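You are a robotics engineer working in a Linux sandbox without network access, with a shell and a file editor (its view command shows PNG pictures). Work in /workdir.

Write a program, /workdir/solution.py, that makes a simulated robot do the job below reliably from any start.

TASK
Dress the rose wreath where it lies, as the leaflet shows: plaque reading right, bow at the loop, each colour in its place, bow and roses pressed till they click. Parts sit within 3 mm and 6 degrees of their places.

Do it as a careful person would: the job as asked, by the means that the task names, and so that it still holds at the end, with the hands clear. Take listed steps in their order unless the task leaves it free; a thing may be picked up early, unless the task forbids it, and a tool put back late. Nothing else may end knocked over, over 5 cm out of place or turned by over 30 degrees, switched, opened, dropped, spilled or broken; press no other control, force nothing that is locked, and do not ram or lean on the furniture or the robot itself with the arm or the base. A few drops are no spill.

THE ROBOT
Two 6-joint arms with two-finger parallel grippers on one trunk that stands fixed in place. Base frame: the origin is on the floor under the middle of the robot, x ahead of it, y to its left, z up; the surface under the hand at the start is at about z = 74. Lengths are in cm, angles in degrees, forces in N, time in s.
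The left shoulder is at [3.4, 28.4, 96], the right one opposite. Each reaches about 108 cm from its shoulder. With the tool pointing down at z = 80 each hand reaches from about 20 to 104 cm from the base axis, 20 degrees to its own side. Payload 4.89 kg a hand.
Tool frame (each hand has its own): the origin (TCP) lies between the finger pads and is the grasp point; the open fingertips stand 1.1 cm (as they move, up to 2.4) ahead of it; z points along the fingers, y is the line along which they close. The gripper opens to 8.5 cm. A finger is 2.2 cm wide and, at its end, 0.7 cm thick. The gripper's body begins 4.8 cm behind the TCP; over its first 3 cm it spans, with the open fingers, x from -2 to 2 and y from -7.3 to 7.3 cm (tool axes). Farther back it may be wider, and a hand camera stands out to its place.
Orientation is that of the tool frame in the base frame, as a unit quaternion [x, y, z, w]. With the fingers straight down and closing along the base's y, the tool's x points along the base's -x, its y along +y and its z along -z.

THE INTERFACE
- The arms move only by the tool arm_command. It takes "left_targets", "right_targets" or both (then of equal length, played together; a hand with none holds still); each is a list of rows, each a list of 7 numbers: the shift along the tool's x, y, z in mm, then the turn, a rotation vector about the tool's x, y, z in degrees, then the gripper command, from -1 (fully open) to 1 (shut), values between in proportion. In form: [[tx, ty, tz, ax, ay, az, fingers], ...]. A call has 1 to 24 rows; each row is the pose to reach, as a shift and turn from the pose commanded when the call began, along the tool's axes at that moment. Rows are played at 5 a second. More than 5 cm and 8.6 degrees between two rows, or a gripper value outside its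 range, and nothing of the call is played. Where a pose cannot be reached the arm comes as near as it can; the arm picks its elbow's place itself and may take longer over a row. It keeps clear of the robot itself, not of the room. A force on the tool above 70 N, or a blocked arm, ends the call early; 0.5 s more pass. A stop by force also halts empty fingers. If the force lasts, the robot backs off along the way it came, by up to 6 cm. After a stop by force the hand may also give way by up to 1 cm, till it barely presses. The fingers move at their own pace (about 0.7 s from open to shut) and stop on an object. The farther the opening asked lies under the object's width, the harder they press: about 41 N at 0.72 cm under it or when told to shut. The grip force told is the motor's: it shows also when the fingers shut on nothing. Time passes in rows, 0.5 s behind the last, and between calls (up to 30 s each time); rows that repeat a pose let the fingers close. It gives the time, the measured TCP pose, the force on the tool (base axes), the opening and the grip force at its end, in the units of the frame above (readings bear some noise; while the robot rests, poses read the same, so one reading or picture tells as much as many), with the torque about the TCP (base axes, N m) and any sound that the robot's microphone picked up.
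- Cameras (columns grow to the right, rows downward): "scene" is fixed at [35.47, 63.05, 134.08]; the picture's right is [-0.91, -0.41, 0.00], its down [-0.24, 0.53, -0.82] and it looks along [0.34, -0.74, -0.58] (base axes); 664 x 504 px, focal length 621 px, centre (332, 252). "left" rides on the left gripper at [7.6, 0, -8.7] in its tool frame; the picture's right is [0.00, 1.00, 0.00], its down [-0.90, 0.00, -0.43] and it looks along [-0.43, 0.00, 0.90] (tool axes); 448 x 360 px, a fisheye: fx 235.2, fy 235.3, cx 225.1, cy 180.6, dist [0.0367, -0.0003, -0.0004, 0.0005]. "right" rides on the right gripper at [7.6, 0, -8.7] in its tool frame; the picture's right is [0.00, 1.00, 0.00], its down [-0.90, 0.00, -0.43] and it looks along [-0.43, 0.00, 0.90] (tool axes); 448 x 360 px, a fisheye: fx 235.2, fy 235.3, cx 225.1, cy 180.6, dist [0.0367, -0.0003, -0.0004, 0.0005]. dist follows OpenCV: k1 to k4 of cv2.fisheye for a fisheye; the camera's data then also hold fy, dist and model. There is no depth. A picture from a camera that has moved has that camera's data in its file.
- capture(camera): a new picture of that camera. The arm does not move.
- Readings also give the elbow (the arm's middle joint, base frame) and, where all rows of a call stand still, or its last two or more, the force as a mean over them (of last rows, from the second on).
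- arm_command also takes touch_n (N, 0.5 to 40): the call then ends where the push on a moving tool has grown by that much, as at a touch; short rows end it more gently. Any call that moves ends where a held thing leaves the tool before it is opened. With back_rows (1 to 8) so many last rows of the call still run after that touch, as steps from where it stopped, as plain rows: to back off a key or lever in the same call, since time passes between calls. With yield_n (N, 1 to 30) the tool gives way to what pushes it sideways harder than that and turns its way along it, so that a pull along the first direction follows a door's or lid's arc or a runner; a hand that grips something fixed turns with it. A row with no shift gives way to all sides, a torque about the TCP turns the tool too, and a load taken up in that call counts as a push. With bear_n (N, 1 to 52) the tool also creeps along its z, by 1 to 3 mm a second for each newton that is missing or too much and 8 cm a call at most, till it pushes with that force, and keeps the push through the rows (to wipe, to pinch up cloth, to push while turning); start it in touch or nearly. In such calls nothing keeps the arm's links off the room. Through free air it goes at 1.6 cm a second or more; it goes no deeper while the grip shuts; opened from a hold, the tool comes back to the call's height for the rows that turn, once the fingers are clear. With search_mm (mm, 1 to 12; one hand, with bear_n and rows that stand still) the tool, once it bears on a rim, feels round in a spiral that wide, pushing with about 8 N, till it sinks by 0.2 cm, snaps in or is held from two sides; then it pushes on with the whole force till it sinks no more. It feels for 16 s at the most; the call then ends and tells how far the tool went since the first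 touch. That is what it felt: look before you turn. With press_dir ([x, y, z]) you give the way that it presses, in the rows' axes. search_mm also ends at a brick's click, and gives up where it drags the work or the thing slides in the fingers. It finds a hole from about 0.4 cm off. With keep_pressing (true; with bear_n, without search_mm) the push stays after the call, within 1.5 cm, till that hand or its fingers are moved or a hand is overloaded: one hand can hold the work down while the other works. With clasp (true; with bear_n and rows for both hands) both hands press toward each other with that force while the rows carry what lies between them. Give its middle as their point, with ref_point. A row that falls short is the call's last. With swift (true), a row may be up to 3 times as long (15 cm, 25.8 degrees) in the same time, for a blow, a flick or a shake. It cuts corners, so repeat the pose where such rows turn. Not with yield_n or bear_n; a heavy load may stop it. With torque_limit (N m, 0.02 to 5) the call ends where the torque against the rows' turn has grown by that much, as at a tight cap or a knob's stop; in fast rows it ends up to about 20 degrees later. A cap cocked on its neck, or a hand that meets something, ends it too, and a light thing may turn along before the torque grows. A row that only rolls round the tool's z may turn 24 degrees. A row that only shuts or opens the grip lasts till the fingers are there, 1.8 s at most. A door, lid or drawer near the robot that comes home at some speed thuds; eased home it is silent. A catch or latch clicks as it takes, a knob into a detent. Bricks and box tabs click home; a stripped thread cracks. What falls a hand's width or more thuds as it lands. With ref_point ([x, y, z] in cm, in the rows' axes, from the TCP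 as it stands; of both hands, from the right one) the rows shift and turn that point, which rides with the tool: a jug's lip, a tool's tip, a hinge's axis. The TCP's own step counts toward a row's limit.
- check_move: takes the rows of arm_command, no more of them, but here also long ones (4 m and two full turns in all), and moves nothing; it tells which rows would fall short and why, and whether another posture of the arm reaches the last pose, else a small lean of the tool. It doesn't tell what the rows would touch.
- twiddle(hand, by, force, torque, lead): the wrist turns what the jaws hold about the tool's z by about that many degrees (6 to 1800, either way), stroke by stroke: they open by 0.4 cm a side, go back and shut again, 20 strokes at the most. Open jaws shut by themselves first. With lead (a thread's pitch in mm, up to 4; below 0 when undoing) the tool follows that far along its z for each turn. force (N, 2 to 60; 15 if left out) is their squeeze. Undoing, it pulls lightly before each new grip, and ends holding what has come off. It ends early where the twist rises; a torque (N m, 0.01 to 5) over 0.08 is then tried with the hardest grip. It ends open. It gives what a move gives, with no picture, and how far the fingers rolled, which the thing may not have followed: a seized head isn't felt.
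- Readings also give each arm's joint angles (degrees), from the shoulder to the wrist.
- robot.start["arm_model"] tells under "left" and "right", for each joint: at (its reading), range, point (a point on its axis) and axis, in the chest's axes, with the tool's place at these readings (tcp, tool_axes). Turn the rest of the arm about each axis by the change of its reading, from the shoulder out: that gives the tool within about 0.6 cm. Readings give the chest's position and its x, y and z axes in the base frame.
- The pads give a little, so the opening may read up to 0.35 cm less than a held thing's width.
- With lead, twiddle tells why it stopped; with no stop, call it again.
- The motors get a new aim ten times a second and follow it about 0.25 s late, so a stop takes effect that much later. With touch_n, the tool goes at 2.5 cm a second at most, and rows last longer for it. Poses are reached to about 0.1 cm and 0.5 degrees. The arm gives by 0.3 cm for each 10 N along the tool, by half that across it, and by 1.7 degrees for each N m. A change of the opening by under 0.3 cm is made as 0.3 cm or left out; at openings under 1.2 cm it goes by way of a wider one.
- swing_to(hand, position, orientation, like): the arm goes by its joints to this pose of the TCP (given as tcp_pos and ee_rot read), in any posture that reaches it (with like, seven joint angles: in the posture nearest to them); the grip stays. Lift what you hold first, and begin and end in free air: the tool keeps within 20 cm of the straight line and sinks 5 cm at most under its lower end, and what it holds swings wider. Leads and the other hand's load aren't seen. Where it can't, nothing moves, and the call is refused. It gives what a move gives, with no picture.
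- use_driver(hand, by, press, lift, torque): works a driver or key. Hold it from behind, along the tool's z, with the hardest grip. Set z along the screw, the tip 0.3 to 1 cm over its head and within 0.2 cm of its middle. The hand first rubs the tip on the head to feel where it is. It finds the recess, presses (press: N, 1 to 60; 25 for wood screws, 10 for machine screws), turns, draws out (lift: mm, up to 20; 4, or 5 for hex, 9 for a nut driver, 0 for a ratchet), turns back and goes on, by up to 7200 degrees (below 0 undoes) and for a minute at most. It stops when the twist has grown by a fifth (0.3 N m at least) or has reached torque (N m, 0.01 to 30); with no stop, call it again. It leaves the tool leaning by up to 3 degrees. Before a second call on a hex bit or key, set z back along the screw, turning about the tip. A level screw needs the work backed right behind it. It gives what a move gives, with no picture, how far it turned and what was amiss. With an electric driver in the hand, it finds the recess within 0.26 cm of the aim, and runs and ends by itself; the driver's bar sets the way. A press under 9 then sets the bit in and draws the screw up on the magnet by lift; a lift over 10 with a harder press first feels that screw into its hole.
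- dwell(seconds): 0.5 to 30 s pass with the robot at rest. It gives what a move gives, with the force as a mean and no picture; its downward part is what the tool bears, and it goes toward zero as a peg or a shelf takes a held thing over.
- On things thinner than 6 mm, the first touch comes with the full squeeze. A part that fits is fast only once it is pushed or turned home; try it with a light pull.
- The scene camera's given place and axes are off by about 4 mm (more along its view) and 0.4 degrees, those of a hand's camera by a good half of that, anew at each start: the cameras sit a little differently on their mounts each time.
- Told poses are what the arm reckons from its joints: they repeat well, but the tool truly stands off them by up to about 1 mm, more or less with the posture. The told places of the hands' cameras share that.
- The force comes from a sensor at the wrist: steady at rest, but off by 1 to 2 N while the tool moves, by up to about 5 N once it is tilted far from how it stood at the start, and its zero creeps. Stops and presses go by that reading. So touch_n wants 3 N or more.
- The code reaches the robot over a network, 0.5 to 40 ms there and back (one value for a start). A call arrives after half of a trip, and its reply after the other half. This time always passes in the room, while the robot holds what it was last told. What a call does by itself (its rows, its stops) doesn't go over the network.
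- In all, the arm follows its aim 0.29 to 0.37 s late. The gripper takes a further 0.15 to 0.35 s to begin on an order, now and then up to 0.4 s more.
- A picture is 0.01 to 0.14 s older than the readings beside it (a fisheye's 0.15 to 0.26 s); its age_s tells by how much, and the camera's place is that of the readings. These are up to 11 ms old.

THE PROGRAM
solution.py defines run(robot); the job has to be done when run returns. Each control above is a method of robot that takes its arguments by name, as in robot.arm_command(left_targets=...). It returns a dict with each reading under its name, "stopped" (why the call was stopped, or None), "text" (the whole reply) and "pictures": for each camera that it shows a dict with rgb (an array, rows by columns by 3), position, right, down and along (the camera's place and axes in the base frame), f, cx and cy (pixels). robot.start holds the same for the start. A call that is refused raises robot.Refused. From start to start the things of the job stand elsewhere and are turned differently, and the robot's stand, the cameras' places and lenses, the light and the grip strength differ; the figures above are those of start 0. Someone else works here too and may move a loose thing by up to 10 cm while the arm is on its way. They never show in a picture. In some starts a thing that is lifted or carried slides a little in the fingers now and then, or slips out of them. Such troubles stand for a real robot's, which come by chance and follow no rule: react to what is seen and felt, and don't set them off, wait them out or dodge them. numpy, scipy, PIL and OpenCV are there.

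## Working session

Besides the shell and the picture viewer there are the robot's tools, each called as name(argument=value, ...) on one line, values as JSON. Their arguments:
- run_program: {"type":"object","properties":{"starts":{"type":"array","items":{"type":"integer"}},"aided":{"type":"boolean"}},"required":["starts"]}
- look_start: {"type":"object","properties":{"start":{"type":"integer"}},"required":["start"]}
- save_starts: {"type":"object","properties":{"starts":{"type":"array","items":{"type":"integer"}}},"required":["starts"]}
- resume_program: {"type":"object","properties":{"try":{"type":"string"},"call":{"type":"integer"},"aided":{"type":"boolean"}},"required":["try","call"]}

Start 0 reads:
clock: 0.0
left_tcp_pos: [52.59, 19.48, 108.55]
left_ee_rot: [0.0, 1.0, 0.0, 0.0]
left_wrist_force: [0.0, 0.0, 0.0]
left_ft_torque: [0.0, 0.0, 0.0]
left_opening: 8.51
left_grip_force: 0.0
left_joint angles: [10.8, 1.6, 0.0, 96.8, 98.4, 90.0, 10.8]
left_elbow: [7.0, 41.1, 138.5]
right_tcp_pos: [68.62, -34.01, 100.67]
right_ee_rot: [0.0, 1.0, -0.001, 0.001]
right_wrist_force: [0.0, 0.0, 0.0]
right_ft_torque: [0.0, 0.0, 0.0]
right_opening: 8.51
right_grip_force: 0.0
right_joint angles: [-5.0, 19.4, 0.0, 87.3, 106.8, 90.1, -5.0]
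right_elbow: [20.09, -42.5, 136.09]
chest position: [0.01, 0.01, 96.0]
chest axes: [[1.0, 0.0004, 0.0], [-0.0004, 1.0, 0.0], [0.0, 0.0, 1.0]]
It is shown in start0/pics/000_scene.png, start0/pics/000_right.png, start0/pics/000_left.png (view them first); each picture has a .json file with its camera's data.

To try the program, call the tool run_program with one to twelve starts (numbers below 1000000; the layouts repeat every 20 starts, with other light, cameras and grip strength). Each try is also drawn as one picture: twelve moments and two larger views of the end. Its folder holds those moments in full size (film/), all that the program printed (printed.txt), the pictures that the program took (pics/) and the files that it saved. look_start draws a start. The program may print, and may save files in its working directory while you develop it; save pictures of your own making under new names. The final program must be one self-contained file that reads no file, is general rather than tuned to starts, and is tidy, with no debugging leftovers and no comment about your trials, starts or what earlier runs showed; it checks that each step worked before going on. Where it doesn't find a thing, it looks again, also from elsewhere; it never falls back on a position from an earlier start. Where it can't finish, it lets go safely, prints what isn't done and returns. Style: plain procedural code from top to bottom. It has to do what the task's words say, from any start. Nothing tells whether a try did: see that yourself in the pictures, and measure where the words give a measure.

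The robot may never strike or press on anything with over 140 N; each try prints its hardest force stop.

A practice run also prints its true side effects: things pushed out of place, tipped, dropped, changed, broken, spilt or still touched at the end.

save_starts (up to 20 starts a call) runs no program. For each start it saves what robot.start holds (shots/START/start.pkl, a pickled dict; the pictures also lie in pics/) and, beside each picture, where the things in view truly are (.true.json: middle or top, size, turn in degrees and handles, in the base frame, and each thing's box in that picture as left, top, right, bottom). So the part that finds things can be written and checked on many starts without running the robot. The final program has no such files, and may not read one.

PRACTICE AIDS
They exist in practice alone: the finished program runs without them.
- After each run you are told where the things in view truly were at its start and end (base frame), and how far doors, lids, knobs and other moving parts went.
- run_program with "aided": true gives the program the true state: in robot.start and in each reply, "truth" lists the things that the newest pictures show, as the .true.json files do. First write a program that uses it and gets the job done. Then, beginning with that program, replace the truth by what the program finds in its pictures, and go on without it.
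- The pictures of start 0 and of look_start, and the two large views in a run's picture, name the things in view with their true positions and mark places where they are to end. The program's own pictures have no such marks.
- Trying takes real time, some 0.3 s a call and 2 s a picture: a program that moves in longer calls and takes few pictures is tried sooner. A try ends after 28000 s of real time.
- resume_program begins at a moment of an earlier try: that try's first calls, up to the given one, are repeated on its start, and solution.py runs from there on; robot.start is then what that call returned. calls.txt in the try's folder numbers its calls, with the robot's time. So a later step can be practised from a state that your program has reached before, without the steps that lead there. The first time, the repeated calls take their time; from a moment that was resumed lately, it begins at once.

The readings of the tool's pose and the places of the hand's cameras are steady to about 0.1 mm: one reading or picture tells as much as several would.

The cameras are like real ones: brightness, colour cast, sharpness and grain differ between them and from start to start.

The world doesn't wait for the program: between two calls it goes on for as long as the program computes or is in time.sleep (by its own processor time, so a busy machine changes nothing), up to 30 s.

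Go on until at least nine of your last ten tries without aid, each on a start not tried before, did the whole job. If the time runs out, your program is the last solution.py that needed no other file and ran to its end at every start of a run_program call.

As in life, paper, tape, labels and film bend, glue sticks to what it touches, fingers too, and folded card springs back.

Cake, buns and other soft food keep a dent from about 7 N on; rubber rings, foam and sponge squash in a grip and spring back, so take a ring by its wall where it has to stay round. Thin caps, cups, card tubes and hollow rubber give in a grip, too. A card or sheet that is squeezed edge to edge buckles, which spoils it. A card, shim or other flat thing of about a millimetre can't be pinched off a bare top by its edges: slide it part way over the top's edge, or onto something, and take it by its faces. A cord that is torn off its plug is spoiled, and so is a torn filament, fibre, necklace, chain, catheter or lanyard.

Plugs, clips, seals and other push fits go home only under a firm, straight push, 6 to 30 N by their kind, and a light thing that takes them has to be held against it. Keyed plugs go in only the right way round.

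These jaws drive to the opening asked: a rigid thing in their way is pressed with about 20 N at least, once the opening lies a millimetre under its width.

```bash
cd /workdir; ls -laR . | head -50; cat start0/pics/*.json
```

```text
.:
total 16
drwxr-xr-x  4 agent agent 4096 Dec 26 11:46 .
drwxr-xr-x 22 root  root  4096 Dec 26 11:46 ..
drwxr-xr-x  2 agent agent 4096 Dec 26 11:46 pics
drwxr-xr-x  3 agent agent 4096 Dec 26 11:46 start0

./pics:
total 8
drwxr-xr-x 2 agent agent 4096 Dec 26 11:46 .
drwxr-xr-x 4 agent agent 4096 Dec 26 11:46 ..

./start0:
total 12
drwxr-xr-x 3 agent agent 4096 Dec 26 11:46 .
drwxr-xr-x 4 agent agent 4096 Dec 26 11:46 ..
drwxr-xr-x 2 agent agent 4096 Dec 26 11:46 pics

./start0/pics:
total 972
drwxr-xr-x 2 agent agent   4096 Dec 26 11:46 .
drwxr-xr-x 3 agent agent   4096 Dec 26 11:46 ..
-rw-r--r-- 1 agent agent    265 Jan  1  1970 000_left.json
-rw-r--r-- 1 agent agent 239977 Jan  1  1970 000_left.png
-rw-r--r-- 1 agent agent    268 Jan  1  1970 000_right.json
-rw-r--r-- 1 agent agent 234826 Jan  1  1970 000_right.png
-rw-r--r-- 1 agent agent    195 Jan  1  1970 000_scene.json
-rw-r--r-- 1 agent agent 493924 Jan  1  1970 000_scene.png
{"position": [45.04, 19.46, 117.28], "right": [0.0, 1.0, -0.0002], "down": [0.9025, -0.0, 0.4307], "along": [0.4307, -0.0002, -0.9025], "f": 235.2, "cx": 225.1, "cy": 180.6, "fy": 235.3, "dist": [0.0367, -0.0003, -0.0004, 0.0005], "model": "fisheye", "age_s": 0.17}{"position": [60.98, -33.99, 109.41], "right": [0.0, 1.0, -0.002], "down": [0.9018, 0.0008, 0.4322], "along": [0.4322, -0.0018, -0.9018], "f": 235.2, "cx": 225.1, "cy": 180.6, "fy": 235.3, "dist": [0.0367, -0.0003, -0.0004, 0.0005], "model": "fisheye", "age_s": 0.254}{"position": [35.47, 63.05, 134.08], "right": [-0.9099, -0.4148, 0.0], "down": [-0.2394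, 0.525, -0.8167], "along": [0.3388, -0.7431, -0.577], "f": 621.3, "cx": 332.0, "cy": 252.0, "age_s": 0.099}
```

View /workdir/start0/pics/000_scene.png

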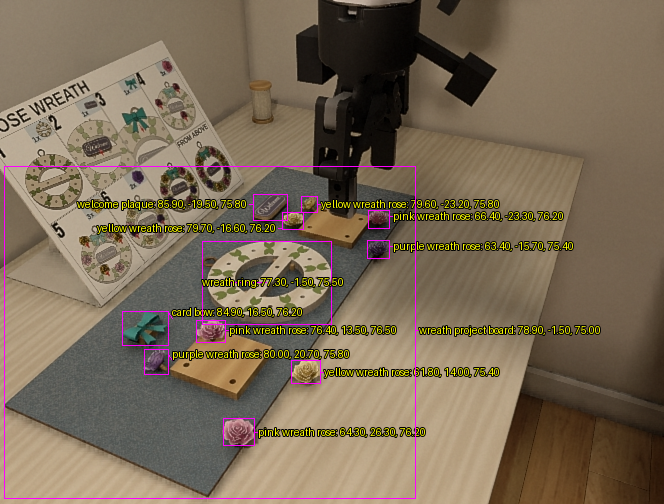

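View /workdir/start0/pics/000_right.png

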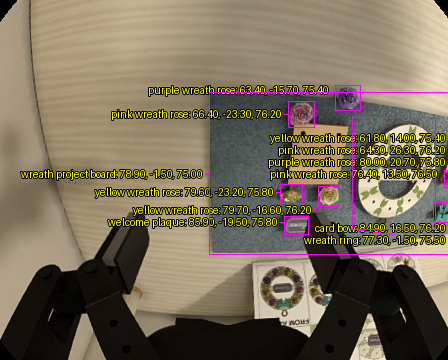

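View /workdir/start0/pics/000_left.png

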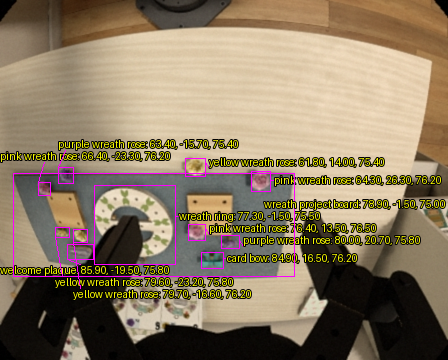

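save_starts(starts=[0,1,2,3,4,5,6,7,8,9,10,11,12,13,14,15,16,17,18,19])

```text
shots/0: start.pkl, pics/000_scene.true.json, pics/000_right.true.json, pics/000_left.true.json
shots/1: start.pkl, pics/000_scene.true.json, pics/000_right.true.json, pics/000_left.true.json
shots/2: start.pkl, pics/000_scene.true.json, pics/000_right.true.json, pics/000_left.true.json
shots/3: start.pkl, pics/000_scene.true.json, pics/000_right.true.json, pics/000_left.true.json
shots/4: start.pkl, pics/000_scene.true.json, pics/000_right.true.json, pics/000_left.true.json
shots/5: start.pkl, pics/000_scene.true.json, pics/000_right.true.json, pics/000_left.true.json
shots/6: start.pkl, pics/000_scene.true.json, pics/000_right.true.json, pics/000_left.true.json
shots/7: start.pkl, pics/000_scene.true.json, pics/000_right.true.json, pics/000_left.true.json
shots/8: start.pkl, pics/000_scene.true.json, pics/000_right.true.json, pics/000_left.true.json
shots/9: start.pkl, pics/000_scene.true.json, pics/000_right.true.json, pics/000_left.true.json
shots/10: start.pkl, pics/000_scene.true.json, pics/000_right.true.json, pics/000_left.true.json
shots/11: start.pkl, pics/000_scene.true.json, pics/000_right.true.json, pics/000_left.true.json
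shots/12: start.pkl, pics/000_scene.true.json, pics/000_right.true.json, pics/000_left.true.json
shots/13: start.pkl, pics/000_scene.true.json, pics/000_right.true.json, pics/000_left.true.json
shots/14: start.pkl, pics/000_scene.true.json, pics/000_right.true.json, pics/000_left.true.json
shots/15: start.pkl, pics/000_scene.true.json, pics/000_right.true.json, pics/000_left.true.json
shots/16: start.pkl, pics/000_scene.true.json, pics/000_right.true.json, pics/000_left.true.json
shots/17: start.pkl, pics/000_scene.true.json, pics/000_right.true.json, pics/000_left.true.json
shots/18: start.pkl, pics/000_scene.true.json, pics/000_right.true.json, pics/000_left.true.json
shots/19: start.pkl, pics/000_scene.true.json, pics/000_right.true.json, pics/000_left.true.json
```

```bash
cd /workdir; ls -la shots/0 shots/0/pics; cat shots/0/pics/000_scene.true.json; echo; python3 -c "
import pickle
d=pickle.load(open('shots/0/start.pkl','rb'))
for k,v in d.items():
    if k=='pictures':
        for c,p in v.items(): print(c,{a:(b if a!='rgb' else b.shape) for a,b in p.items()})
    else: print(k,':',v)
"; nproc; free -g; python3 -V; pip list 2>/dev/null
```

```text
shots/0:
total 1944
drwxr-xr-x  3 agent agent    4096 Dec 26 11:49 .
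drwxr-xr-x 22 agent agent    4096 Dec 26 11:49 ..
drwxr-xr-x  2 agent agent    4096 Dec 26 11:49 pics
-rw-r--r--  1 agent agent 1976480 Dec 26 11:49 start.pkl

shots/0/pics:
total 960
drwxr-xr-x 2 agent agent   4096 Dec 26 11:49 .
drwxr-xr-x 3 agent agent   4096 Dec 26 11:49 ..
-rw-r--r-- 1 agent agent    265 Jan  1  1970 000_left.json
-rw-r--r-- 1 agent agent 229058 Jan  1  1970 000_left.png
-rw-r--r-- 1 agent agent   2029 Jan  1  1970 000_left.true.json
-rw-r--r-- 1 agent agent    268 Jan  1  1970 000_right.json
-rw-r--r-- 1 agent agent 225384 Jan  1  1970 000_right.png
-rw-r--r-- 1 agent agent   2039 Jan  1  1970 000_right.true.json
-rw-r--r-- 1 agent agent    195 Jan  1  1970 000_scene.json
-rw-r--r-- 1 agent agent 488363 Jan  1  1970 000_scene.png
-rw-r--r-- 1 agent agent   2039 Jan  1  1970 000_scene.true.json
{"time_s": 0.0, "things": [{"name": "welcome plaque", "centre": [85.9, -19.5, 75.8], "size": [7.9, 3.6, 1.4], "yaw": -90.0, "tilt": 0, "foot_top_z": [75.1, 76.5], "box": [253, 194, 287, 220]}, {"name": "pink wreath rose", "centre": [66.4, -23.3, 76.2], "size": [3.4, 3.4, 2.8], "yaw": -170.0, "tilt": 0, "foot_top_z": [74.8, 77.6], "box": [368, 210, 389, 228]}, {"name": "yellow wreath rose", "centre": [61.8, 14.0, 75.4], "size": [3.4, 3.4, 2.8], "yaw": 144.0, "tilt": 0, "foot_top_z": [74.0, 76.8], "box": [291, 360, 320, 383]}, {"name": "purple wreath rose", "centre": [80.0, 20.7, 75.8], "size": [3.4, 3.4, 2.8], "yaw": 163.0, "tilt": 51, "foot_top_z": [73.3, 78.3], "box": [144, 349, 168, 374]}, {"name": "pink wreath rose", "centre": [76.4, 13.5, 76.5], "size": [3.4, 3.4, 2.8], "yaw": -90.0, "tilt": 0, "foot_top_z": [75.1, 77.9], "box": [196, 320, 225, 342]}, {"name": "yellow wreath rose", "centre": [79.6, -23.2, 75.8], "size": [3.4, 3.4, 2.8], "yaw": -63.0, "tilt":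 51, "foot_top_z": [73.1, 78.6], "box": [301, 196, 317, 212]}, {"name": "purple wreath rose", "centre": [63.4, -15.7, 75.4], "size": [3.4, 3.4, 2.8], "yaw": 130.0, "tilt": 0, "foot_top_z": [74.0, 76.8], "box": [367, 240, 389, 258]}, {"name": "pink wreath rose", "centre": [64.3, 26.3, 76.2], "size": [3.4, 3.4, 2.8], "yaw": 50.0, "tilt": 0, "foot_top_z": [74.8, 77.6], "box": [223, 418, 254, 445]}, {"name": "yellow wreath rose", "centre": [79.7, -16.6, 76.2], "size": [3.4, 3.4, 2.8], "yaw": 127.0, "tilt": 0, "foot_top_z": [74.8, 77.6], "box": [282, 212, 303, 229]}, {"name": "card bow", "centre": [84.9, 16.5, 76.2], "size": [5.2, 4.2, 2.2], "yaw": -90.0, "tilt": 0, "foot_top_z": [75.1, 77.3], "box": [122, 311, 168, 345]}, {"name": "wreath ring", "centre": [77.3, -1.5, 75.5], "size": [19.0, 21.9, 1.4], "yaw": -90.0, "tilt": 0, "foot_top_z": [74.8, 76.2], "box": [202, 241, 331, 324]}, {"name": "wreath project board", "centre": [78.9, -1.5, 75.0], "size": [70.0, 30.0, 2.1], "yaw": -90.0, "tilt": 0, "foot_top_z": [74.0, 76.1], "box": [4, 166, 415, 498]}]}
stopped : None
text : clock: 0.0
left_tcp_pos: [52.59, 19.48, 108.55]
left_ee_rot: [0.0, 1.0, 0.0, 0.0]
left_wrist_force: [0.0, 0.0, 0.0]
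left_ft_torque: [0.0, 0.0, 0.0]
left_opening: 8.51
left_grip_force: 0.0
left_joint angles: [10.8, 1.6, 0.0, 96.8, 98.4, 90.0, 10.8]
left_elbow: [7.0, 41.1, 138.5]
right_tcp_pos: [68.62, -34.01, 100.67]
right_ee_rot: [0.0, 1.0, -0.001, 0.001]
right_wrist_force: [0.0, 0.0, 0.0]
right_ft_torque: [0.0, 0.0, 0.0]
right_opening: 8.51
right_grip_force: 0.0
right_joint angles: [-5.0, 19.4, 0.0, 87.3, 106.8, 90.1, -5.0]
right_elbow: [20.09, -42.5, 136.09]
chest position: [0.01, 0.01, 96.0]
chest axes: [[1.0, 0.0004, 0.0], [-0.0004, 1.0, 0.0], [0.0, 0.0, 1.0]]
clock : 0.0
left_tcp_pos : [52.59, 19.48, 108.55]
left_ee_rot : [0.0, 1.0, 0.0, 0.0]
left_wrist_force : [0.0, 0.0, 0.0]
left_ft_torque : [0.0, 0.0, 0.0]
left_opening : 8.51
left_grip_force : 0.0
left_joint angles : [10.8, 1.6, 0.0, 96.8, 98.4, 90.0, 10.8]
left_elbow : [7.0, 41.1, 138.5]
right_tcp_pos : [68.62, -34.01, 100.67]
right_ee_rot : [0.0, 1.0, -0.001, 0.001]
right_wrist_force : [0.0, 0.0, 0.0]
right_ft_torque : [0.0, 0.0, 0.0]
right_opening : 8.51
right_grip_force : 0.0
right_joint angles : [-5.0, 19.4, 0.0, 87.3, 106.8, 90.1, -5.0]
right_elbow : [20.09, -42.5, 136.09]
chest position : [0.01, 0.01, 96.0]
chest axes : [[1.0, 0.0004, 0.0], [-0.0004, 1.0, 0.0], [0.0, 0.0, 1.0]]
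scene {'position': array([ 35.47,  63.05, 134.08]), 'right': array([-0.9099, -0.4148,  0.    ]), 'down': array([-0.2394,  0.525 , -0.8167]), 'along': array([ 0.3388, -0.7431, -0.577 ]), 'f': 621.3, 'cx': 332.0, 'cy': 252.0, 'age_s': 0.099, 'rgb': (504, 664, 3)}
right {'position': array([ 60.98, -33.99, 109.41]), 'right': array([ 0.   ,  1.   , -0.002]), 'down': array([9.018e-01, 8.000e-04, 4.322e-01]), 'along': array([ 0.4322, -0.0018, -0.9018]), 'f': 235.2, 'cx': 225.1, 'cy': 180.6, 'fy': 235.3, 'dist': array([ 0.0367, -0.0003, -0.0004,  0.0005]), 'model': 'fisheye', 'age_s': 0.254, 'rgb': (360, 448, 3)}
left {'position': array([ 45.04,  19.46, 117.28]), 'right': array([ 0.e+00,  1.e+00, -2.e-04]), 'down': array([ 0.9025, -0.    ,  0.4307]), 'along': array([ 4.307e-01, -2.000e-04, -9.025e-01]), 'f': 235.2, 'cx': 225.1, 'cy': 180.6, 'fy': 235.3, 'dist': array([ 0.0367, -0.0003, -0.0004,  0.0005]), 'model': 'fisheye', 'age_s': 0.17, 'rgb': (360, 448, 3)}
arm_model : {'left': {'at': [10.81, 1.63, 0.0, 96.79, 98.42, 90.01, 10.84], 'range': [[-170.0, 170.0], [-95.0, 112.0], [0.0, 0.0], [2.0, 164.0], [-66.0, 273.0], [-170.0, 170.0], [-175.0, 175.0]], 'point': [[6.0, 42.0, 0.0], [3.41, 28.44, 0.0], [3.41, 28.44, 0.0], [7.05, 41.09, 42.48], [45.14, 33.81, 36.74], [42.76, 21.34, 36.74], [52.58, 19.46, 26.74]], 'axis': [[0.0, 0.0, -1.0], [0.1876, 0.9822, 0.0], [0.0, 0.0, 0.0], [0.1876, 0.9822, 0.0], [-0.1876, -0.9822, 0.0], [0.9822, -0.1876, 0.0], [0.0, -0.0001, 1.0]], 'slides': [False, False, False, False, False, False, False], 'tcp': [52.58, 19.46, 12.54], 'tool_axes': [[-1.0, -0.0005, 0.0], [-0.0005, 1.0, 0.0001], [0.0, 0.0001, -1.0]]}, 'right': {'at': [-4.96, 19.36, 0.0, 87.32, 106.79, 90.1, -4.99], 'range': [[-170.0, 170.0], [-95.0, 112.0], [0.0, 0.0], [2.0, 164.0], [-66.0,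 273.0], [-170.0, 170.0], [-175.0, 175.0]], 'point': [[6.0, -42.0, 0.0], [7.19, -28.25, 0.0], [7.19, -28.25, 0.0], [20.1, -42.52, 40.1], [57.51, -45.77, 28.84], [58.61, -33.12, 28.84], [68.59, -34.0, 18.86]], 'axis': [[0.0, 0.0, 1.0], [0.0865, 0.9962, 0.0], [0.0, 0.0, 0.0], [0.0865, 0.9962, 0.0], [-0.0865, -0.9962, 0.0], [-0.9962, 0.0865, -0.0019], [0.0018, -0.0019, -1.0]], 'slides': [False, False, False, False, False, False, False], 'tcp': [68.61, -34.03, 4.66], 'tool_axes': [[-1.0, -0.0004, -0.0018], [-0.0004, 1.0, -0.0019], [0.0018, -0.0019, -1.0]]}}
2
               total        used        free      shared  buff/cache   available
Mem:               3           0           3           0           0           3
Swap:              0           0           0
Python 3.13.15
```

View /workdir/shots/0/pics/000_scene.png

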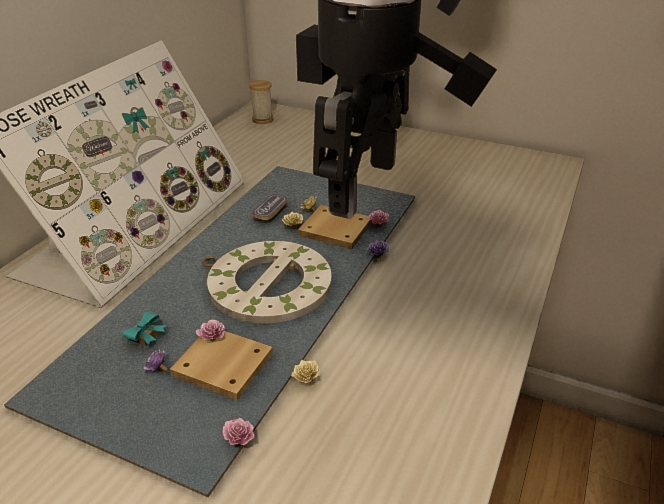

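```bash
cd /workdir; python3 -c "
import json
for s in range(20):
    d=json.load(open(f'shots/{s}/pics/000_scene.true.json'))
    print('--',s)
    for t in d['things']:
        print('  ',t['name'],t['centre'],t['size'],t['yaw'],t['tilt'],t['foot_top_z'],{k:v for k,v in t.items() if k not in ('name','centre','size','yaw','tilt','foot_top_z','box')})
"
python3 -c "
import cv2,numpy as np
for k in range(0,20,4):
    ims=[cv2.imread(f'shots/{s}/pics/000_scene.png') for s in range(k,k+4)]
    ims=[cv2.resize(i,(664,504)) for i in ims]
    cv2.imwrite(f'/tmp/sc{k}.png',np.vstack([np.hstack(ims[:2]),np.hstack(ims[2:])]))
import scipy; print(cv2.__version__,np.__version__,scipy.__version__)
"
```

```text
-- 0
   welcome plaque [85.9, -19.5, 75.8] [7.9, 3.6, 1.4] -90.0 0 [75.1, 76.5] {}
   pink wreath rose [66.4, -23.3, 76.2] [3.4, 3.4, 2.8] -170.0 0 [74.8, 77.6] {}
   yellow wreath rose [61.8, 14.0, 75.4] [3.4, 3.4, 2.8] 144.0 0 [74.0, 76.8] {}
   purple wreath rose [80.0, 20.7, 75.8] [3.4, 3.4, 2.8] 163.0 51 [73.3, 78.3] {}
   pink wreath rose [76.4, 13.5, 76.5] [3.4, 3.4, 2.8] -90.0 0 [75.1, 77.9] {}
   yellow wreath rose [79.6, -23.2, 75.8] [3.4, 3.4, 2.8] -63.0 51 [73.1, 78.6] {}
   purple wreath rose [63.4, -15.7, 75.4] [3.4, 3.4, 2.8] 130.0 0 [74.0, 76.8] {}
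   pink wreath rose [64.3, 26.3, 76.2] [3.4, 3.4, 2.8] 50.0 0 [74.8, 77.6] {}
   yellow wreath rose [79.7, -16.6, 76.2] [3.4, 3.4, 2.8] 127.0 0 [74.8, 77.6] {}
   card bow [84.9, 16.5, 76.2] [5.2, 4.2, 2.2] -90.0 0 [75.1, 77.3] {}
   wreath ring [77.3, -1.5, 75.5] [19.0, 21.9, 1.4] -90.0 0 [74.8, 76.2] {}
   wreath project board [78.9, -1.5, 75.0] [70.0, 30.0, 2.1] -90.0 0 [74.0, 76.1] {}
-- 1
   welcome plaque [83.4, -21.0, 75.5] [7.9, 3.6, 1.4] -19.0 0 [74.8, 76.2] {}
   pink wreath rose [65.3, -30.3, 75.8] [3.4, 3.4, 2.8] 106.0 51 [73.3, 78.3] {}
   yellow wreath rose [64.4, 8.5, 76.5] [3.4, 3.4, 2.8] -90.0 0 [75.1, 77.9] {}
   purple wreath rose [71.4, 14.5, 76.5] [3.4, 3.4, 2.8] -90.0 0 [75.1, 77.9] {}
   pink wreath rose [71.4, 8.5, 76.5] [3.4, 3.4, 2.8] -90.0 0 [75.1, 77.9] {}
   yellow wreath rose [71.4, -27.5, 76.5] [3.4, 3.4, 2.8] -90.0 0 [75.1, 77.9] {}
   purple wreath rose [57.6, -23.8, 75.4] [3.4, 3.4, 2.8] -153.0 0 [74.0, 76.8] {}
   pink wreath rose [62.3, 22.4, 76.2] [3.4, 3.4, 2.8] 97.0 0 [74.8, 77.6] {}
   yellow wreath rose [71.4, -21.5, 76.5] [3.4, 3.4, 2.8] -90.0 0 [75.1, 77.9] {}
   card bow [77.9, 14.5, 75.9] [5.2, 4.2, 2.2] -52.0 30 [73.6, 78.2] {}
   wreath ring [72.3, -6.5, 75.5] [19.0, 21.9, 1.4] -90.0 0 [74.8, 76.2] {}
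   wreath project board [73.9, -6.5, 75.0] [70.0, 30.0, 2.1] -90.0 0 [74.0, 76.1] {}
-- 2
   welcome plaque [76.8, -7.4, 75.5] [7.9, 3.6, 1.4] -179.0 28 [74.0, 77.0] {}
   pink wreath rose [52.0, -8.7, 75.4] [3.4, 3.4, 2.8] -49.0 0 [74.0, 76.8] {}
   yellow wreath rose [51.8, 25.1, 75.4] [3.4, 3.4, 2.8] -129.0 0 [74.0, 76.8] {}
   purple wreath rose [66.4, 29.5, 76.5] [3.4, 3.4, 2.8] -90.0 0 [75.1, 77.9] {}
   pink wreath rose [66.4, 23.5, 76.5] [3.4, 3.4, 2.8] -90.0 0 [75.1, 77.9] {}
   yellow wreath rose [69.2, -12.6, 75.8] [3.4, 3.4, 2.8] -131.0 51 [73.1, 78.6] {}
   purple wreath rose [59.4, -6.5, 76.5] [3.4, 3.4, 2.8] -90.0 0 [75.1, 77.9] {}
   pink wreath rose [59.4, 34.1, 76.2] [3.4, 3.4, 2.8] -74.0 0 [74.8, 77.6] {}
   yellow wreath rose [69.3, -5.0, 75.8] [3.4, 3.4, 2.8] -78.0 51 [73.3, 78.3] {}
   card bow [79.3, 29.7, 75.9] [5.2, 4.2, 2.2] -42.0 0 [74.8, 77.0] {}
   wreath ring [67.3, 8.5, 75.5] [19.0, 21.9, 1.4] -90.0 0 [74.8, 76.2] {}
   wreath project board [68.9, 8.5, 75.0] [70.0, 30.0, 2.1] -90.0 0 [74.0, 76.1] {}
-- 3
   welcome plaque [75.1, -6.1, 75.5] [7.9, 3.6, 1.4] 14.0 27 [74.1, 76.9] {}
   pink wreath rose [60.6, -19.2, 76.2] [3.4, 3.4, 2.8] 23.0 0 [74.8, 77.6] {}
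   yellow wreath rose [50.7, 17.1, 75.4] [3.4, 3.4, 2.8] -173.0 0 [74.0, 76.8] {}
   purple wreath rose [66.4, 29.5, 76.5] [3.4, 3.4, 2.8] -90.0 0 [75.1, 77.9] {}
   pink wreath rose [66.4, 23.5, 76.5] [3.4, 3.4, 2.8] -90.0 0 [75.1, 77.9] {}
   yellow wreath rose [69.3, -12.7, 75.8] [3.4, 3.4, 2.8] -25.0 51 [73.3, 78.3] {}
   purple wreath rose [52.3, -6.9, 75.4] [3.4, 3.4, 2.8] -115.0 0 [74.0, 76.8] {}
   pink wreath rose [52.3, 31.1, 75.4] [3.4, 3.4, 2.8] -23.0 0 [74.0, 76.8] {}
   yellow wreath rose [66.4, -6.5, 76.5] [3.4, 3.4, 2.8] -90.0 0 [75.1, 77.9] {}
   card bow [76.6, 26.3, 76.2] [5.2, 4.2, 2.2] -90.0 0 [75.1, 77.4] {}
   wreath ring [67.3, 8.5, 75.5] [19.0, 21.9, 1.4] -90.0 0 [74.8, 76.2] {}
   wreath project board [68.9, 8.5, 75.0] [70.0, 30.0, 2.1] -90.0 0 [74.0, 76.1] {}
-- 4
   welcome plaque [76.1, -19.4, 75.5] [7.9, 3.6, 1.4] -166.0 0 [74.8, 76.2] {}
   pink wreath rose [54.4, -22.5, 76.5] [3.4, 3.4, 2.8] -90.0 0 [75.1, 77.9] {}
   yellow wreath rose [48.6, 17.5, 75.4] [3.4, 3.4, 2.8] -130.0 0 [74.0, 76.8] {}
   purple wreath rose [64.3, 20.3, 75.8] [3.4, 3.4, 2.8] -158.0 51 [73.3, 78.3] {}
   pink wreath rose [61.4, 13.5, 76.5] [3.4, 3.4, 2.8] -90.0 0 [75.1, 77.9] {}
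   yellow wreath rose [68.1, -21.1, 76.2] [3.4, 3.4, 2.8] 40.0 0 [74.8, 77.6] {}
   purple wreath rose [47.7, -16.7, 75.4] [3.4, 3.4, 2.8] 38.0 0 [74.0, 76.8] {}
   pink wreath rose [54.0, 29.1, 76.2] [3.4, 3.4, 2.8] 141.0 0 [74.8, 77.6] {}
   yellow wreath rose [61.4, -16.5, 76.5] [3.4, 3.4, 2.8] -90.0 0 [75.1, 77.9] {}
   card bow [71.2, 19.8, 75.9] [5.2, 4.2, 2.2] -128.0 30 [73.6, 78.2] {}
   wreath ring [62.3, -1.5, 75.5] [19.0, 21.9, 1.4] -90.0 0 [74.8, 76.2] {}
   wreath project board [63.9, -1.5, 75.0] [70.0, 30.0, 2.1] -90.0 0 [74.0, 76.1] {}
-- 5
   welcome plaque [83.8, -14.8, 75.5] [7.9, 3.6, 1.4] 124.0 27 [74.1, 77.0] {}
   pink wreath rose [64.4, -17.5, 76.5] [3.4, 3.4, 2.8] -90.0 0 [75.1, 77.9] {}
   yellow wreath rose [57.8, 11.1, 75.4] [3.4, 3.4, 2.8] 28.0 0 [74.0, 76.8] {}
   purple wreath rose [71.4, 24.5, 76.5] [3.4, 3.4, 2.8] -90.0 0 [75.1, 77.9] {}
   pink wreath rose [71.4, 18.5, 76.5] [3.4, 3.4, 2.8] -90.0 0 [75.1, 77.9] {}
   yellow wreath rose [71.4, -17.5, 76.5] [3.4, 3.4, 2.8] -90.0 0 [75.1, 77.9] {}
   purple wreath rose [56.1, -15.7, 75.4] [3.4, 3.4, 2.8] -32.0 0 [74.0, 76.8] {}
   pink wreath rose [59.6, 25.9, 76.2] [3.4, 3.4, 2.8] 35.0 0 [74.8, 77.6] {}
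   yellow wreath rose [74.6, -11.4, 75.8] [3.4, 3.4, 2.8] -94.0 51 [73.3, 78.3] {}
   card bow [84.2, 19.3, 76.4] [5.2, 4.2, 2.2] -103.0 58 [74.1, 78.8] {}
   wreath ring [72.3, 3.5, 75.5] [19.0, 21.9, 1.4] -90.0 0 [74.8, 76.2] {}
   wreath project board [73.9, 3.5, 75.0] [70.0, 30.0, 2.1] -90.0 0 [74.0, 76.1] {}
-- 6
   welcome plaque [76.5, -14.3, 75.5] [7.9, 3.6, 1.4] 177.0 0 [74.8, 76.2] {}
   pink wreath rose [51.7, -27.5, 76.2] [3.4, 3.4, 2.8] -63.0 0 [74.8, 77.6] {}
   yellow wreath rose [46.4, 12.8, 75.4] [3.4, 3.4, 2.8] 15.0 0 [74.0, 76.8] {}
   purple wreath rose [61.4, 19.5, 76.5] [3.4, 3.4, 2.8] -90.0 0 [75.1, 77.9] {}
   pink wreath rose [61.4, 13.5, 76.5] [3.4, 3.4, 2.8] -90.0 0 [75.1, 77.9] {}
   yellow wreath rose [64.9, -23.2, 76.2] [3.4, 3.4, 2.8] -63.0 0 [74.8, 77.6] {}
   purple wreath rose [49.7, -17.2, 76.2] [3.4, 3.4, 2.8] -84.0 0 [74.8, 77.6] {}
   pink wreath rose [49.3, 20.8, 76.2] [3.4, 3.4, 2.8] -33.0 0 [74.8, 77.6] {}
   yellow wreath rose [61.4, -16.5, 76.5] [3.4, 3.4, 2.8] -90.0 0 [75.1, 77.9] {}
   card bow [75.0, 17.7, 75.9] [5.2, 4.2, 2.2] -3.0 30 [73.6, 78.2] {}
   wreath ring [62.3, -1.5, 75.5] [19.0, 21.9, 1.4] -90.0 0 [74.8, 76.2] {}
   wreath project board [63.9, -1.5, 75.0] [70.0, 30.0, 2.1] -90.0 0 [74.0, 76.1] {}
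   wreath leaflet [92.0, -0.8, 87.3] [42.0, 19.3, 26.5] -91.0 0 [74.0, 100.5] {}
-- 7
   welcome plaque [82.6, -4.3, 75.5] [7.9, 3.6, 1.4] -101.0 0 [74.8, 76.2] {}
   pink wreath rose [56.5, -16.2, 76.2] [3.4, 3.4, 2.8] 149.0 0 [74.8, 77.6] {}
   yellow wreath rose [52.4, 23.3, 75.4] [3.4, 3.4, 2.8] 120.0 0 [74.0, 76.8] {}
   purple wreath rose [66.4, 29.5, 76.5] [3.4, 3.4, 2.8] -90.0 0 [75.1, 77.9] {}
   pink wreath rose [66.4, 23.5, 76.5] [3.4, 3.4, 2.8] -90.0 0 [75.1, 77.9] {}
   yellow wreath rose [66.4, -12.5, 76.5] [3.4, 3.4, 2.8] -90.0 0 [75.1, 77.9] {}
   purple wreath rose [54.3, -6.9, 76.2] [3.4, 3.4, 2.8] -116.0 0 [74.8, 77.6] {}
   pink wreath rose [58.6, 36.5, 76.2] [3.4, 3.4, 2.8] -131.0 0 [74.8, 77.6] {}
   yellow wreath rose [73.0, -6.9, 76.2] [3.4, 3.4, 2.8] 103.0 0 [74.8, 77.6] {}
   card bow [79.0, 25.8, 76.4] [5.2, 4.2, 2.2] -56.0 58 [74.1, 78.8] {}
   wreath ring [67.3, 8.5, 75.5] [19.0, 21.9, 1.4] -90.0 0 [74.8, 76.2] {}
   wreath project board [68.9, 8.5, 75.0] [70.0, 30.0, 2.1] -90.0 0 [74.0, 76.1] {}
-- 8
   welcome plaque [79.1, -17.5, 75.5] [7.9, 3.6, 1.4] -164.0 27 [74.1, 76.9] {}
   pink wreath rose [58.2, -25.3, 76.2] [3.4, 3.4, 2.8] -112.0 0 [74.8, 77.6] {}
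   yellow wreath rose [53.5, 18.7, 75.4] [3.4, 3.4, 2.8] -164.0 0 [74.0, 76.8] {}
   purple wreath rose [66.4, 24.5, 76.5] [3.4, 3.4, 2.8] -90.0 0 [75.1, 77.9] {}
   pink wreath rose [66.4, 18.5, 76.5] [3.4, 3.4, 2.8] -90.0 0 [75.1, 77.9] {}
   yellow wreath rose [70.6, -18.2, 76.2] [3.4, 3.4, 2.8] -110.0 0 [74.8, 77.6] {}
   purple wreath rose [59.4, -11.5, 76.5] [3.4, 3.4, 2.8] -90.0 0 [75.1, 77.9] {}
   pink wreath rose [54.9, 24.3, 76.2] [3.4, 3.4, 2.8] 162.0 0 [74.8, 77.6] {}
   yellow wreath rose [71.9, -9.5, 76.2] [3.4, 3.4, 2.8] -105.0 0 [74.8, 77.6] {}
   card bow [79.2, 19.3, 75.9] [5.2, 4.2, 2.2] -5.0 30 [73.6, 78.2] {}
   wreath ring [67.3, 3.5, 75.5] [19.0, 21.9, 1.4] -90.0 0 [74.8, 76.2] {}
   wreath project board [68.9, 3.5, 75.0] [70.0, 30.0, 2.1] -90.0 0 [74.0, 76.1] {}
-- 9
   welcome plaque [81.6, -17.1, 75.5] [7.9, 3.6, 1.4] 11.0 27 [74.1, 76.9] {}
   pink wreath rose [64.8, -26.2, 76.2] [3.4, 3.4, 2.8] -88.0 0 [74.8, 77.6] {}
   yellow wreath rose [57.6, 21.5, 75.3] [3.4, 3.4, 2.8] -67.0 63 [72.5, 78.1] {}
   purple wreath rose [71.4, 24.5, 76.5] [3.4, 3.4, 2.8] -90.0 0 [75.1, 77.9] {}
   pink wreath rose [71.4, 18.5, 76.5] [3.4, 3.4, 2.8] -90.0 0 [75.1, 77.9] {}
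   yellow wreath rose [71.4, -17.5, 76.5] [3.4, 3.4, 2.8] -90.0 0 [75.1, 77.9] {}
   purple wreath rose [60.8, -11.5, 76.2] [3.4, 3.4, 2.8] 134.0 0 [74.8, 77.6] {}
   pink wreath rose [64.4, 24.5, 76.5] [3.4, 3.4, 2.8] -90.0 0 [75.1, 77.9] {}
   yellow wreath rose [71.4, -11.5, 76.5] [3.4, 3.4, 2.8] -90.0 0 [75.1, 77.9] {}
   card bow [76.5, 24.5, 76.4] [5.2, 4.2, 2.2] 72.0 58 [74.1, 78.8] {}
   wreath ring [72.3, 3.5, 75.5] [19.0, 21.9, 1.4] -90.0 0 [74.8, 76.2] {}
   wreath project board [73.9, 3.5, 75.0] [70.0, 30.0, 2.1] -90.0 0 [74.0, 76.1] {}
-- 10
   welcome plaque [66.7, -12.9, 75.5] [7.9, 3.6, 1.4] -80.0 0 [74.8, 76.2] {}
   pink wreath rose [47.8, -19.6, 75.4] [3.4, 3.4, 2.8] -110.0 0 [74.0, 76.8] {}
   yellow wreath rose [45.9, 22.8, 75.4] [3.4, 3.4, 2.8] -33.0 0 [74.0, 76.8] {}
   purple wreath rose [61.4, 24.5, 76.5] [3.4, 3.4, 2.8] -90.0 0 [75.1, 77.9] {}
   pink wreath rose [61.4, 18.5, 76.5] [3.4, 3.4, 2.8] -90.0 0 [75.1, 77.9] {}
   yellow wreath rose [61.4, -17.5, 76.5] [3.4, 3.4, 2.8] -90.0 0 [75.1, 77.9] {}
   purple wreath rose [44.8, -12.5, 75.4] [3.4, 3.4, 2.8] -5.0 0 [74.0, 76.8] {}
   pink wreath rose [47.4, 31.0, 75.4] [3.4, 3.4, 2.8] 76.0 0 [74.0, 76.8] {}
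   yellow wreath rose [61.4, -11.5, 76.5] [3.4, 3.4, 2.8] -90.0 0 [75.1, 77.9] {}
   card bow [67.4, 18.5, 75.9] [5.2, 4.2, 2.2] -111.0 30 [73.6, 78.2] {}
   wreath ring [62.3, 3.5, 75.5] [19.0, 21.9, 1.4] -90.0 0 [74.8, 76.2] {}
   wreath project board [63.9, 3.5, 75.0] [70.0, 30.0, 2.1] -90.0 0 [74.0, 76.1] {}
   wreath leaflet [91.4, 5.4, 87.3] [42.0, 19.3, 26.5] -88.0 0 [74.0, 100.5] {}
-- 11
   welcome plaque [87.6, -7.4, 75.5] [7.9, 3.6, 1.4] 179.0 27 [74.1, 77.0] {}
   pink wreath rose [64.0, -8.4, 76.2] [3.4, 3.4, 2.8] 11.0 0 [74.8, 77.6] {}
   yellow wreath rose [69.4, 23.5, 76.5] [3.4, 3.4, 2.8] -90.0 0 [75.1, 77.9] {}
   purple wreath rose [76.4, 29.5, 76.5] [3.4, 3.4, 2.8] -90.0 0 [75.1, 77.9] {}
   pink wreath rose [76.4, 23.5, 76.5] [3.4, 3.4, 2.8] -90.0 0 [75.1, 77.9] {}
   yellow wreath rose [76.4, -12.5, 76.5] [3.4, 3.4, 2.8] -90.0 0 [75.1, 77.9] {}
   purple wreath rose [69.4, -6.5, 76.5] [3.4, 3.4, 2.8] -90.0 0 [75.1, 77.9] {}
   pink wreath rose [68.6, 33.9, 76.2] [3.4, 3.4, 2.8] 81.0 0 [74.8, 77.6] {}
   yellow wreath rose [76.4, -6.5, 76.5] [3.4, 3.4, 2.8] -90.0 0 [75.1, 77.9] {}
   card bow [85.3, 23.2, 75.9] [5.2, 4.2, 2.2] -102.0 30 [73.6, 78.2] {}
   wreath ring [77.3, 8.5, 75.5] [19.0, 21.9, 1.4] -90.0 0 [74.8, 76.2] {}
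   wreath project board [78.9, 8.5, 75.0] [70.0, 30.0, 2.1] -90.0 0 [74.0, 76.1] {}
-- 12
   welcome plaque [83.7, -16.4, 75.5] [7.9, 3.6, 1.4] 6.0 27 [74.1, 77.0] {}
   pink wreath rose [61.0, -18.8, 76.2] [3.4, 3.4, 2.8] 85.0 0 [74.8, 77.6] {}
   yellow wreath rose [64.4, 18.5, 76.5] [3.4, 3.4, 2.8] -90.0 0 [75.1, 77.9] {}
   purple wreath rose [71.4, 24.5, 76.5] [3.4, 3.4, 2.8] -90.0 0 [75.1, 77.9] {}
   pink wreath rose [74.8, 18.7, 75.8] [3.4, 3.4, 2.8] 148.0 51 [73.3, 78.3] {}
   yellow wreath rose [71.4, -17.5, 76.5] [3.4, 3.4, 2.8] -90.0 0 [75.1, 77.9] {}
   purple wreath rose [60.4, -9.7, 76.2] [3.4, 3.4, 2.8] 11.0 0 [74.8, 77.6] {}
   pink wreath rose [57.9, 23.5, 75.4] [3.4, 3.4, 2.8] 72.0 0 [74.0, 76.8] {}
   yellow wreath rose [71.4, -11.5, 76.5] [3.4, 3.4, 2.8] -90.0 0 [75.1, 77.9] {}
   card bow [84.2, 20.9, 76.4] [5.2, 4.2, 2.2] -48.0 58 [74.1, 78.8] {}
   wreath ring [72.3, 3.5, 75.5] [19.0, 21.9, 1.4] -90.0 0 [74.8, 76.2] {}
   wreath project board [73.9, 3.5, 75.0] [70.0, 30.0, 2.1] -90.0 0 [74.0, 76.1] {}
-- 13
   welcome plaque [80.9, -9.5, 75.8] [7.9, 3.6, 1.4] -90.0 0 [75.1, 76.5] {}
   pink wreath rose [55.1, -10.2, 75.4] [3.4, 3.4, 2.8] -117.0 0 [74.0, 76.8] {}
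   yellow wreath rose [57.6, 14.5, 75.4] [3.4, 3.4, 2.8] -111.0 0 [74.0, 76.8] {}
   purple wreath rose [71.4, 29.5, 76.5] [3.4, 3.4, 2.8] -90.0 0 [75.1, 77.9] {}
   pink wreath rose [71.4, 23.5, 76.5] [3.4, 3.4, 2.8] -90.0 0 [75.1, 77.9] {}
   yellow wreath rose [71.4, -12.5, 76.5] [3.4, 3.4, 2.8] -90.0 0 [75.1, 77.9] {}
   purple wreath rose [56.0, 0.5, 75.4] [3.4, 3.4, 2.8] -47.0 0 [74.0, 76.8] {}
   pink wreath rose [55.2, 31.0, 75.4] [3.4, 3.4, 2.8] 117.0 0 [74.0, 76.8] {}
   yellow wreath rose [71.4, -6.5, 76.5] [3.4, 3.4, 2.8] -90.0 0 [75.1, 77.9] {}
   card bow [79.9, 26.5, 76.2] [5.2, 4.2, 2.2] -90.0 0 [75.1, 77.3] {}
   wreath ring [72.3, 8.5, 75.5] [19.0, 21.9, 1.4] -90.0 0 [74.8, 76.2] {}
   wreath project board [73.9, 8.5, 75.0] [70.0, 30.0, 2.1] -90.0 0 [74.0, 76.1] {}
-- 14
   welcome plaque [80.5, -8.7, 75.5] [7.9, 3.6, 1.4] 55.0 0 [74.8, 76.2] {}
   pink wreath rose [60.0, -15.6, 76.2] [3.4, 3.4, 2.8] -78.0 0 [74.8, 77.6] {}
   yellow wreath rose [52.9, 20.9, 75.4] [3.4, 3.4, 2.8] -110.0 0 [74.0, 76.8] {}
   purple wreath rose [66.4, 29.5, 76.5] [3.4, 3.4, 2.8] -90.0 0 [75.1, 77.9] {}
   pink wreath rose [66.4, 23.5, 76.5] [3.4, 3.4, 2.8] -90.0 0 [75.1, 77.9] {}
   yellow wreath rose [66.4, -12.5, 76.5] [3.4, 3.4, 2.8] -90.0 0 [75.1, 77.9] {}
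   purple wreath rose [52.6, -10.1, 75.3] [3.4, 3.4, 2.8] -99.0 63 [72.8, 77.8] {}
   pink wreath rose [59.4, 29.5, 76.5] [3.4, 3.4, 2.8] -90.0 0 [75.1, 77.9] {}
   yellow wreath rose [69.8, -5.8, 76.2] [3.4, 3.4, 2.8] 45.0 0 [74.8, 77.6] {}
   card bow [75.1, 30.8, 76.4] [5.2, 4.2, 2.2] 3.0 58 [74.1, 78.8] {}
   wreath ring [67.3, 8.5, 75.5] [19.0, 21.9, 1.4] -90.0 0 [74.8, 76.2] {}
   wreath project board [68.9, 8.5, 75.0] [70.0, 30.0, 2.1] -90.0 0 [74.0, 76.1] {}
-- 15
   welcome plaque [77.2, 1.1, 75.5] [7.9, 3.6, 1.4] 89.0 0 [74.8, 76.2] {}
   pink wreath rose [54.4, -12.5, 76.5] [3.4, 3.4, 2.8] -90.0 0 [75.1, 77.9] {}
   yellow wreath rose [56.7, 20.7, 75.8] [3.4, 3.4, 2.8] -5.0 51 [73.3, 78.3] {}
   purple wreath rose [61.4, 29.5, 76.5] [3.4, 3.4, 2.8] -90.0 0 [75.1, 77.9] {}
   pink wreath rose [61.4, 23.5, 76.5] [3.4, 3.4, 2.8] -90.0 0 [75.1, 77.9] {}
   yellow wreath rose [61.4, -12.5, 76.5] [3.4, 3.4, 2.8] -90.0 0 [75.1, 77.9] {}
   purple wreath rose [50.4, -7.1, 76.2] [3.4, 3.4, 2.8] 10.0 0 [74.8, 77.6] {}
   pink wreath rose [48.6, 31.2, 75.4] [3.4, 3.4, 2.8] 127.0 14 [73.4, 77.3] {}
   yellow wreath rose [65.5, -5.0, 76.2] [3.4, 3.4, 2.8] -67.0 0 [74.8, 77.6] {}
   card bow [72.9, 23.1, 76.4] [5.2, 4.2, 2.2] -103.0 58 [74.1, 78.8] {}
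   wreath ring [62.3, 8.5, 75.5] [19.0, 21.9, 1.4] -90.0 0 [74.8, 76.2] {}
   wreath project board [63.9, 8.5, 75.0] [70.0, 30.0, 2.1] -90.0 0 [74.0, 76.1] {}
-- 16
   welcome plaque [67.5, -12.3, 75.5] [7.9, 3.6, 1.4] 101.0 0 [74.8, 76.2] {}
   pink wreath rose [52.8, -23.9, 76.2] [3.4, 3.4, 2.8] 141.0 0 [74.8, 77.6] {}
   yellow wreath rose [47.6, 18.0, 75.3] [3.4, 3.4, 2.8] 90.0 63 [72.8, 77.8] {}
   purple wreath rose [61.4, 24.5, 76.5] [3.4, 3.4, 2.8] -90.0 0 [75.1, 77.9] {}
   pink wreath rose [61.4, 18.5, 76.5] [3.4, 3.4, 2.8] -90.0 0 [75.1, 77.9] {}
   yellow wreath rose [61.4, -17.5, 76.5] [3.4, 3.4, 2.8] -90.0 0 [75.1, 77.9] {}
   purple wreath rose [45.5, -14.3, 75.4] [3.4, 3.4, 2.8] -15.0 0 [74.0, 76.8] {}
   pink wreath rose [46.6, 24.3, 75.4] [3.4, 3.4, 2.8] -147.0 0 [74.0, 76.8] {}
   yellow wreath rose [61.4, -11.5, 76.5] [3.4, 3.4, 2.8] -90.0 0 [75.1, 77.9] {}
   card bow [67.8, 25.7, 75.9] [5.2, 4.2, 2.2] 139.0 0 [74.8, 77.0] {}
   wreath ring [62.3, 3.5, 75.5] [19.0, 21.9, 1.4] -90.0 0 [74.8, 76.2] {}
   wreath project board [63.9, 3.5, 75.0] [70.0, 30.0, 2.1] -90.0 0 [74.0, 76.1] {}
   wreath leaflet [90.8, 2.9, 87.3] [42.0, 19.3, 26.5] -88.0 0 [74.0, 100.5] {}
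   lace bobbin [94.4, -52.5, 78.5] [5.2, 5.2, 9.0] 90.0 0 [74.0, 83.0] {}
-- 17
   welcome plaque [79.7, -10.8, 75.5] [7.9, 3.6, 1.4] -171.0 0 [74.8, 76.2] {}
   pink wreath rose [61.4, -20.7, 76.2] [3.4, 3.4, 2.8] -52.0 0 [74.8, 77.6] {}
   yellow wreath rose [60.0, 18.0, 76.2] [3.4, 3.4, 2.8] -114.0 0 [74.8, 77.6] {}
   purple wreath rose [71.4, 24.5, 76.5] [3.4, 3.4, 2.8] -90.0 0 [75.1, 77.9] {}
   pink wreath rose [74.9, 18.2, 76.2] [3.4, 3.4, 2.8] -71.0 0 [74.8, 77.6] {}
   yellow wreath rose [71.4, -17.5, 76.5] [3.4, 3.4, 2.8] -90.0 0 [75.1, 77.9] {}
   purple wreath rose [56.1, -10.6, 75.4] [3.4, 3.4, 2.8] 62.0 0 [74.0, 76.8] {}
   pink wreath rose [65.9, 27.6, 76.2] [3.4, 3.4, 2.8] -21.0 0 [74.8, 77.6] {}
   yellow wreath rose [71.4, -11.5, 76.5] [3.4, 3.4, 2.8] -90.0 0 [75.1, 77.9] {}
   card bow [88.0, 11.9, 75.9] [5.2, 4.2, 2.2] 82.0 0 [74.8, 77.0] {}
   wreath ring [72.3, 3.5, 75.5] [19.0, 21.9, 1.4] -90.0 0 [74.8, 76.2] {}
   wreath project board [73.9, 3.5, 75.0] [70.0, 30.0, 2.1] -90.0 0 [74.0, 76.1] {}
   lace bobbin [104.4, -52.5, 78.5] [5.2, 5.2, 9.0] 90.0 0 [74.0, 83.0] {}
-- 18
   welcome plaque [77.1, -12.3, 75.5] [7.9, 3.6, 1.4] -83.0 0 [74.8, 76.2] {}
   pink wreath rose [55.4, -18.9, 76.2] [3.4, 3.4, 2.8] 145.0 0 [74.8, 77.6] {}
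   yellow wreath rose [51.6, 22.9, 75.8] [3.4, 3.4, 2.8] 25.0 51 [73.3, 78.3] {}
   purple wreath rose [61.4, 29.5, 76.5] [3.4, 3.4, 2.8] -90.0 0 [75.1, 77.9] {}
   pink wreath rose [64.2, 23.1, 75.8] [3.4, 3.4, 2.8] 87.0 51 [73.3, 78.3] {}
   yellow wreath rose [61.4, -12.5, 76.5] [3.4, 3.4, 2.8] -90.0 0 [75.1, 77.9] {}
   purple wreath rose [49.5, -5.2, 76.2] [3.4, 3.4, 2.8] -68.0 0 [74.8, 77.6] {}
   pink wreath rose [53.8, 34.9, 76.2] [3.4, 3.4, 2.8] 65.0 0 [74.8, 77.6] {}
   yellow wreath rose [61.4, -6.5, 76.5] [3.4, 3.4, 2.8] -90.0 0 [75.1, 77.9] {}
   card bow [76.2, 26.7, 75.9] [5.2, 4.2, 2.2] -58.0 0 [74.8, 77.0] {}
   wreath ring [62.3, 8.5, 75.5] [19.0, 21.9, 1.4] -90.0 0 [74.8, 76.2] {}
   wreath project board [63.9, 8.5, 75.0] [70.0, 30.0, 2.1] -90.0 0 [74.0, 76.1] {}
   wreath leaflet [91.9, 5.4, 87.3] [42.0, 19.3, 26.5] -91.0 0 [74.0, 100.5] {}
   lace bobbin [94.4, -47.5, 78.5] [5.2, 5.2, 9.0] 90.0 0 [74.0, 83.0] {}
-- 19
   welcome plaque [84.1, -11.4, 75.5] [7.9, 3.6, 1.4] -174.0 27 [74.1, 77.0] {}
   pink wreath rose [59.4, -13.9, 76.2] [3.4, 3.4, 2.8] -121.0 0 [74.8, 77.6] {}
   yellow wreath rose [60.4, 22.5, 76.2] [3.4, 3.4, 2.8] -150.0 0 [74.8, 77.6] {}
   purple wreath rose [75.1, 29.6, 75.8] [3.4, 3.4, 2.8] 81.0 51 [73.3, 78.3] {}
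   pink wreath rose [71.4, 23.5, 76.5] [3.4, 3.4, 2.8] -90.0 0 [75.1, 77.9] {}
   yellow wreath rose [71.4, -12.5, 76.5] [3.4, 3.4, 2.8] -90.0 0 [75.1, 77.9] {}
   purple wreath rose [61.6, -7.4, 75.8] [3.4, 3.4, 2.8] 161.0 51 [73.3, 78.3] {}
   pink wreath rose [59.2, 36.6, 76.2] [3.4, 3.4, 2.8] 18.0 0 [74.8, 77.6] {}
   yellow wreath rose [75.0, -6.0, 75.8] [3.4, 3.4, 2.8] -99.0 51 [73.3, 78.3] {}
   card bow [81.5, 30.0, 75.9] [5.2, 4.2, 2.2] -151.0 30 [73.6, 78.2] {}
   wreath ring [72.3, 8.5, 75.5] [19.0, 21.9, 1.4] -90.0 0 [74.8, 76.2] {}
   wreath project board [73.9, 8.5, 75.0] [70.0, 30.0, 2.1] -90.0 0 [74.0, 76.1] {}
4.12.0 2.3.5 1.16.1
```

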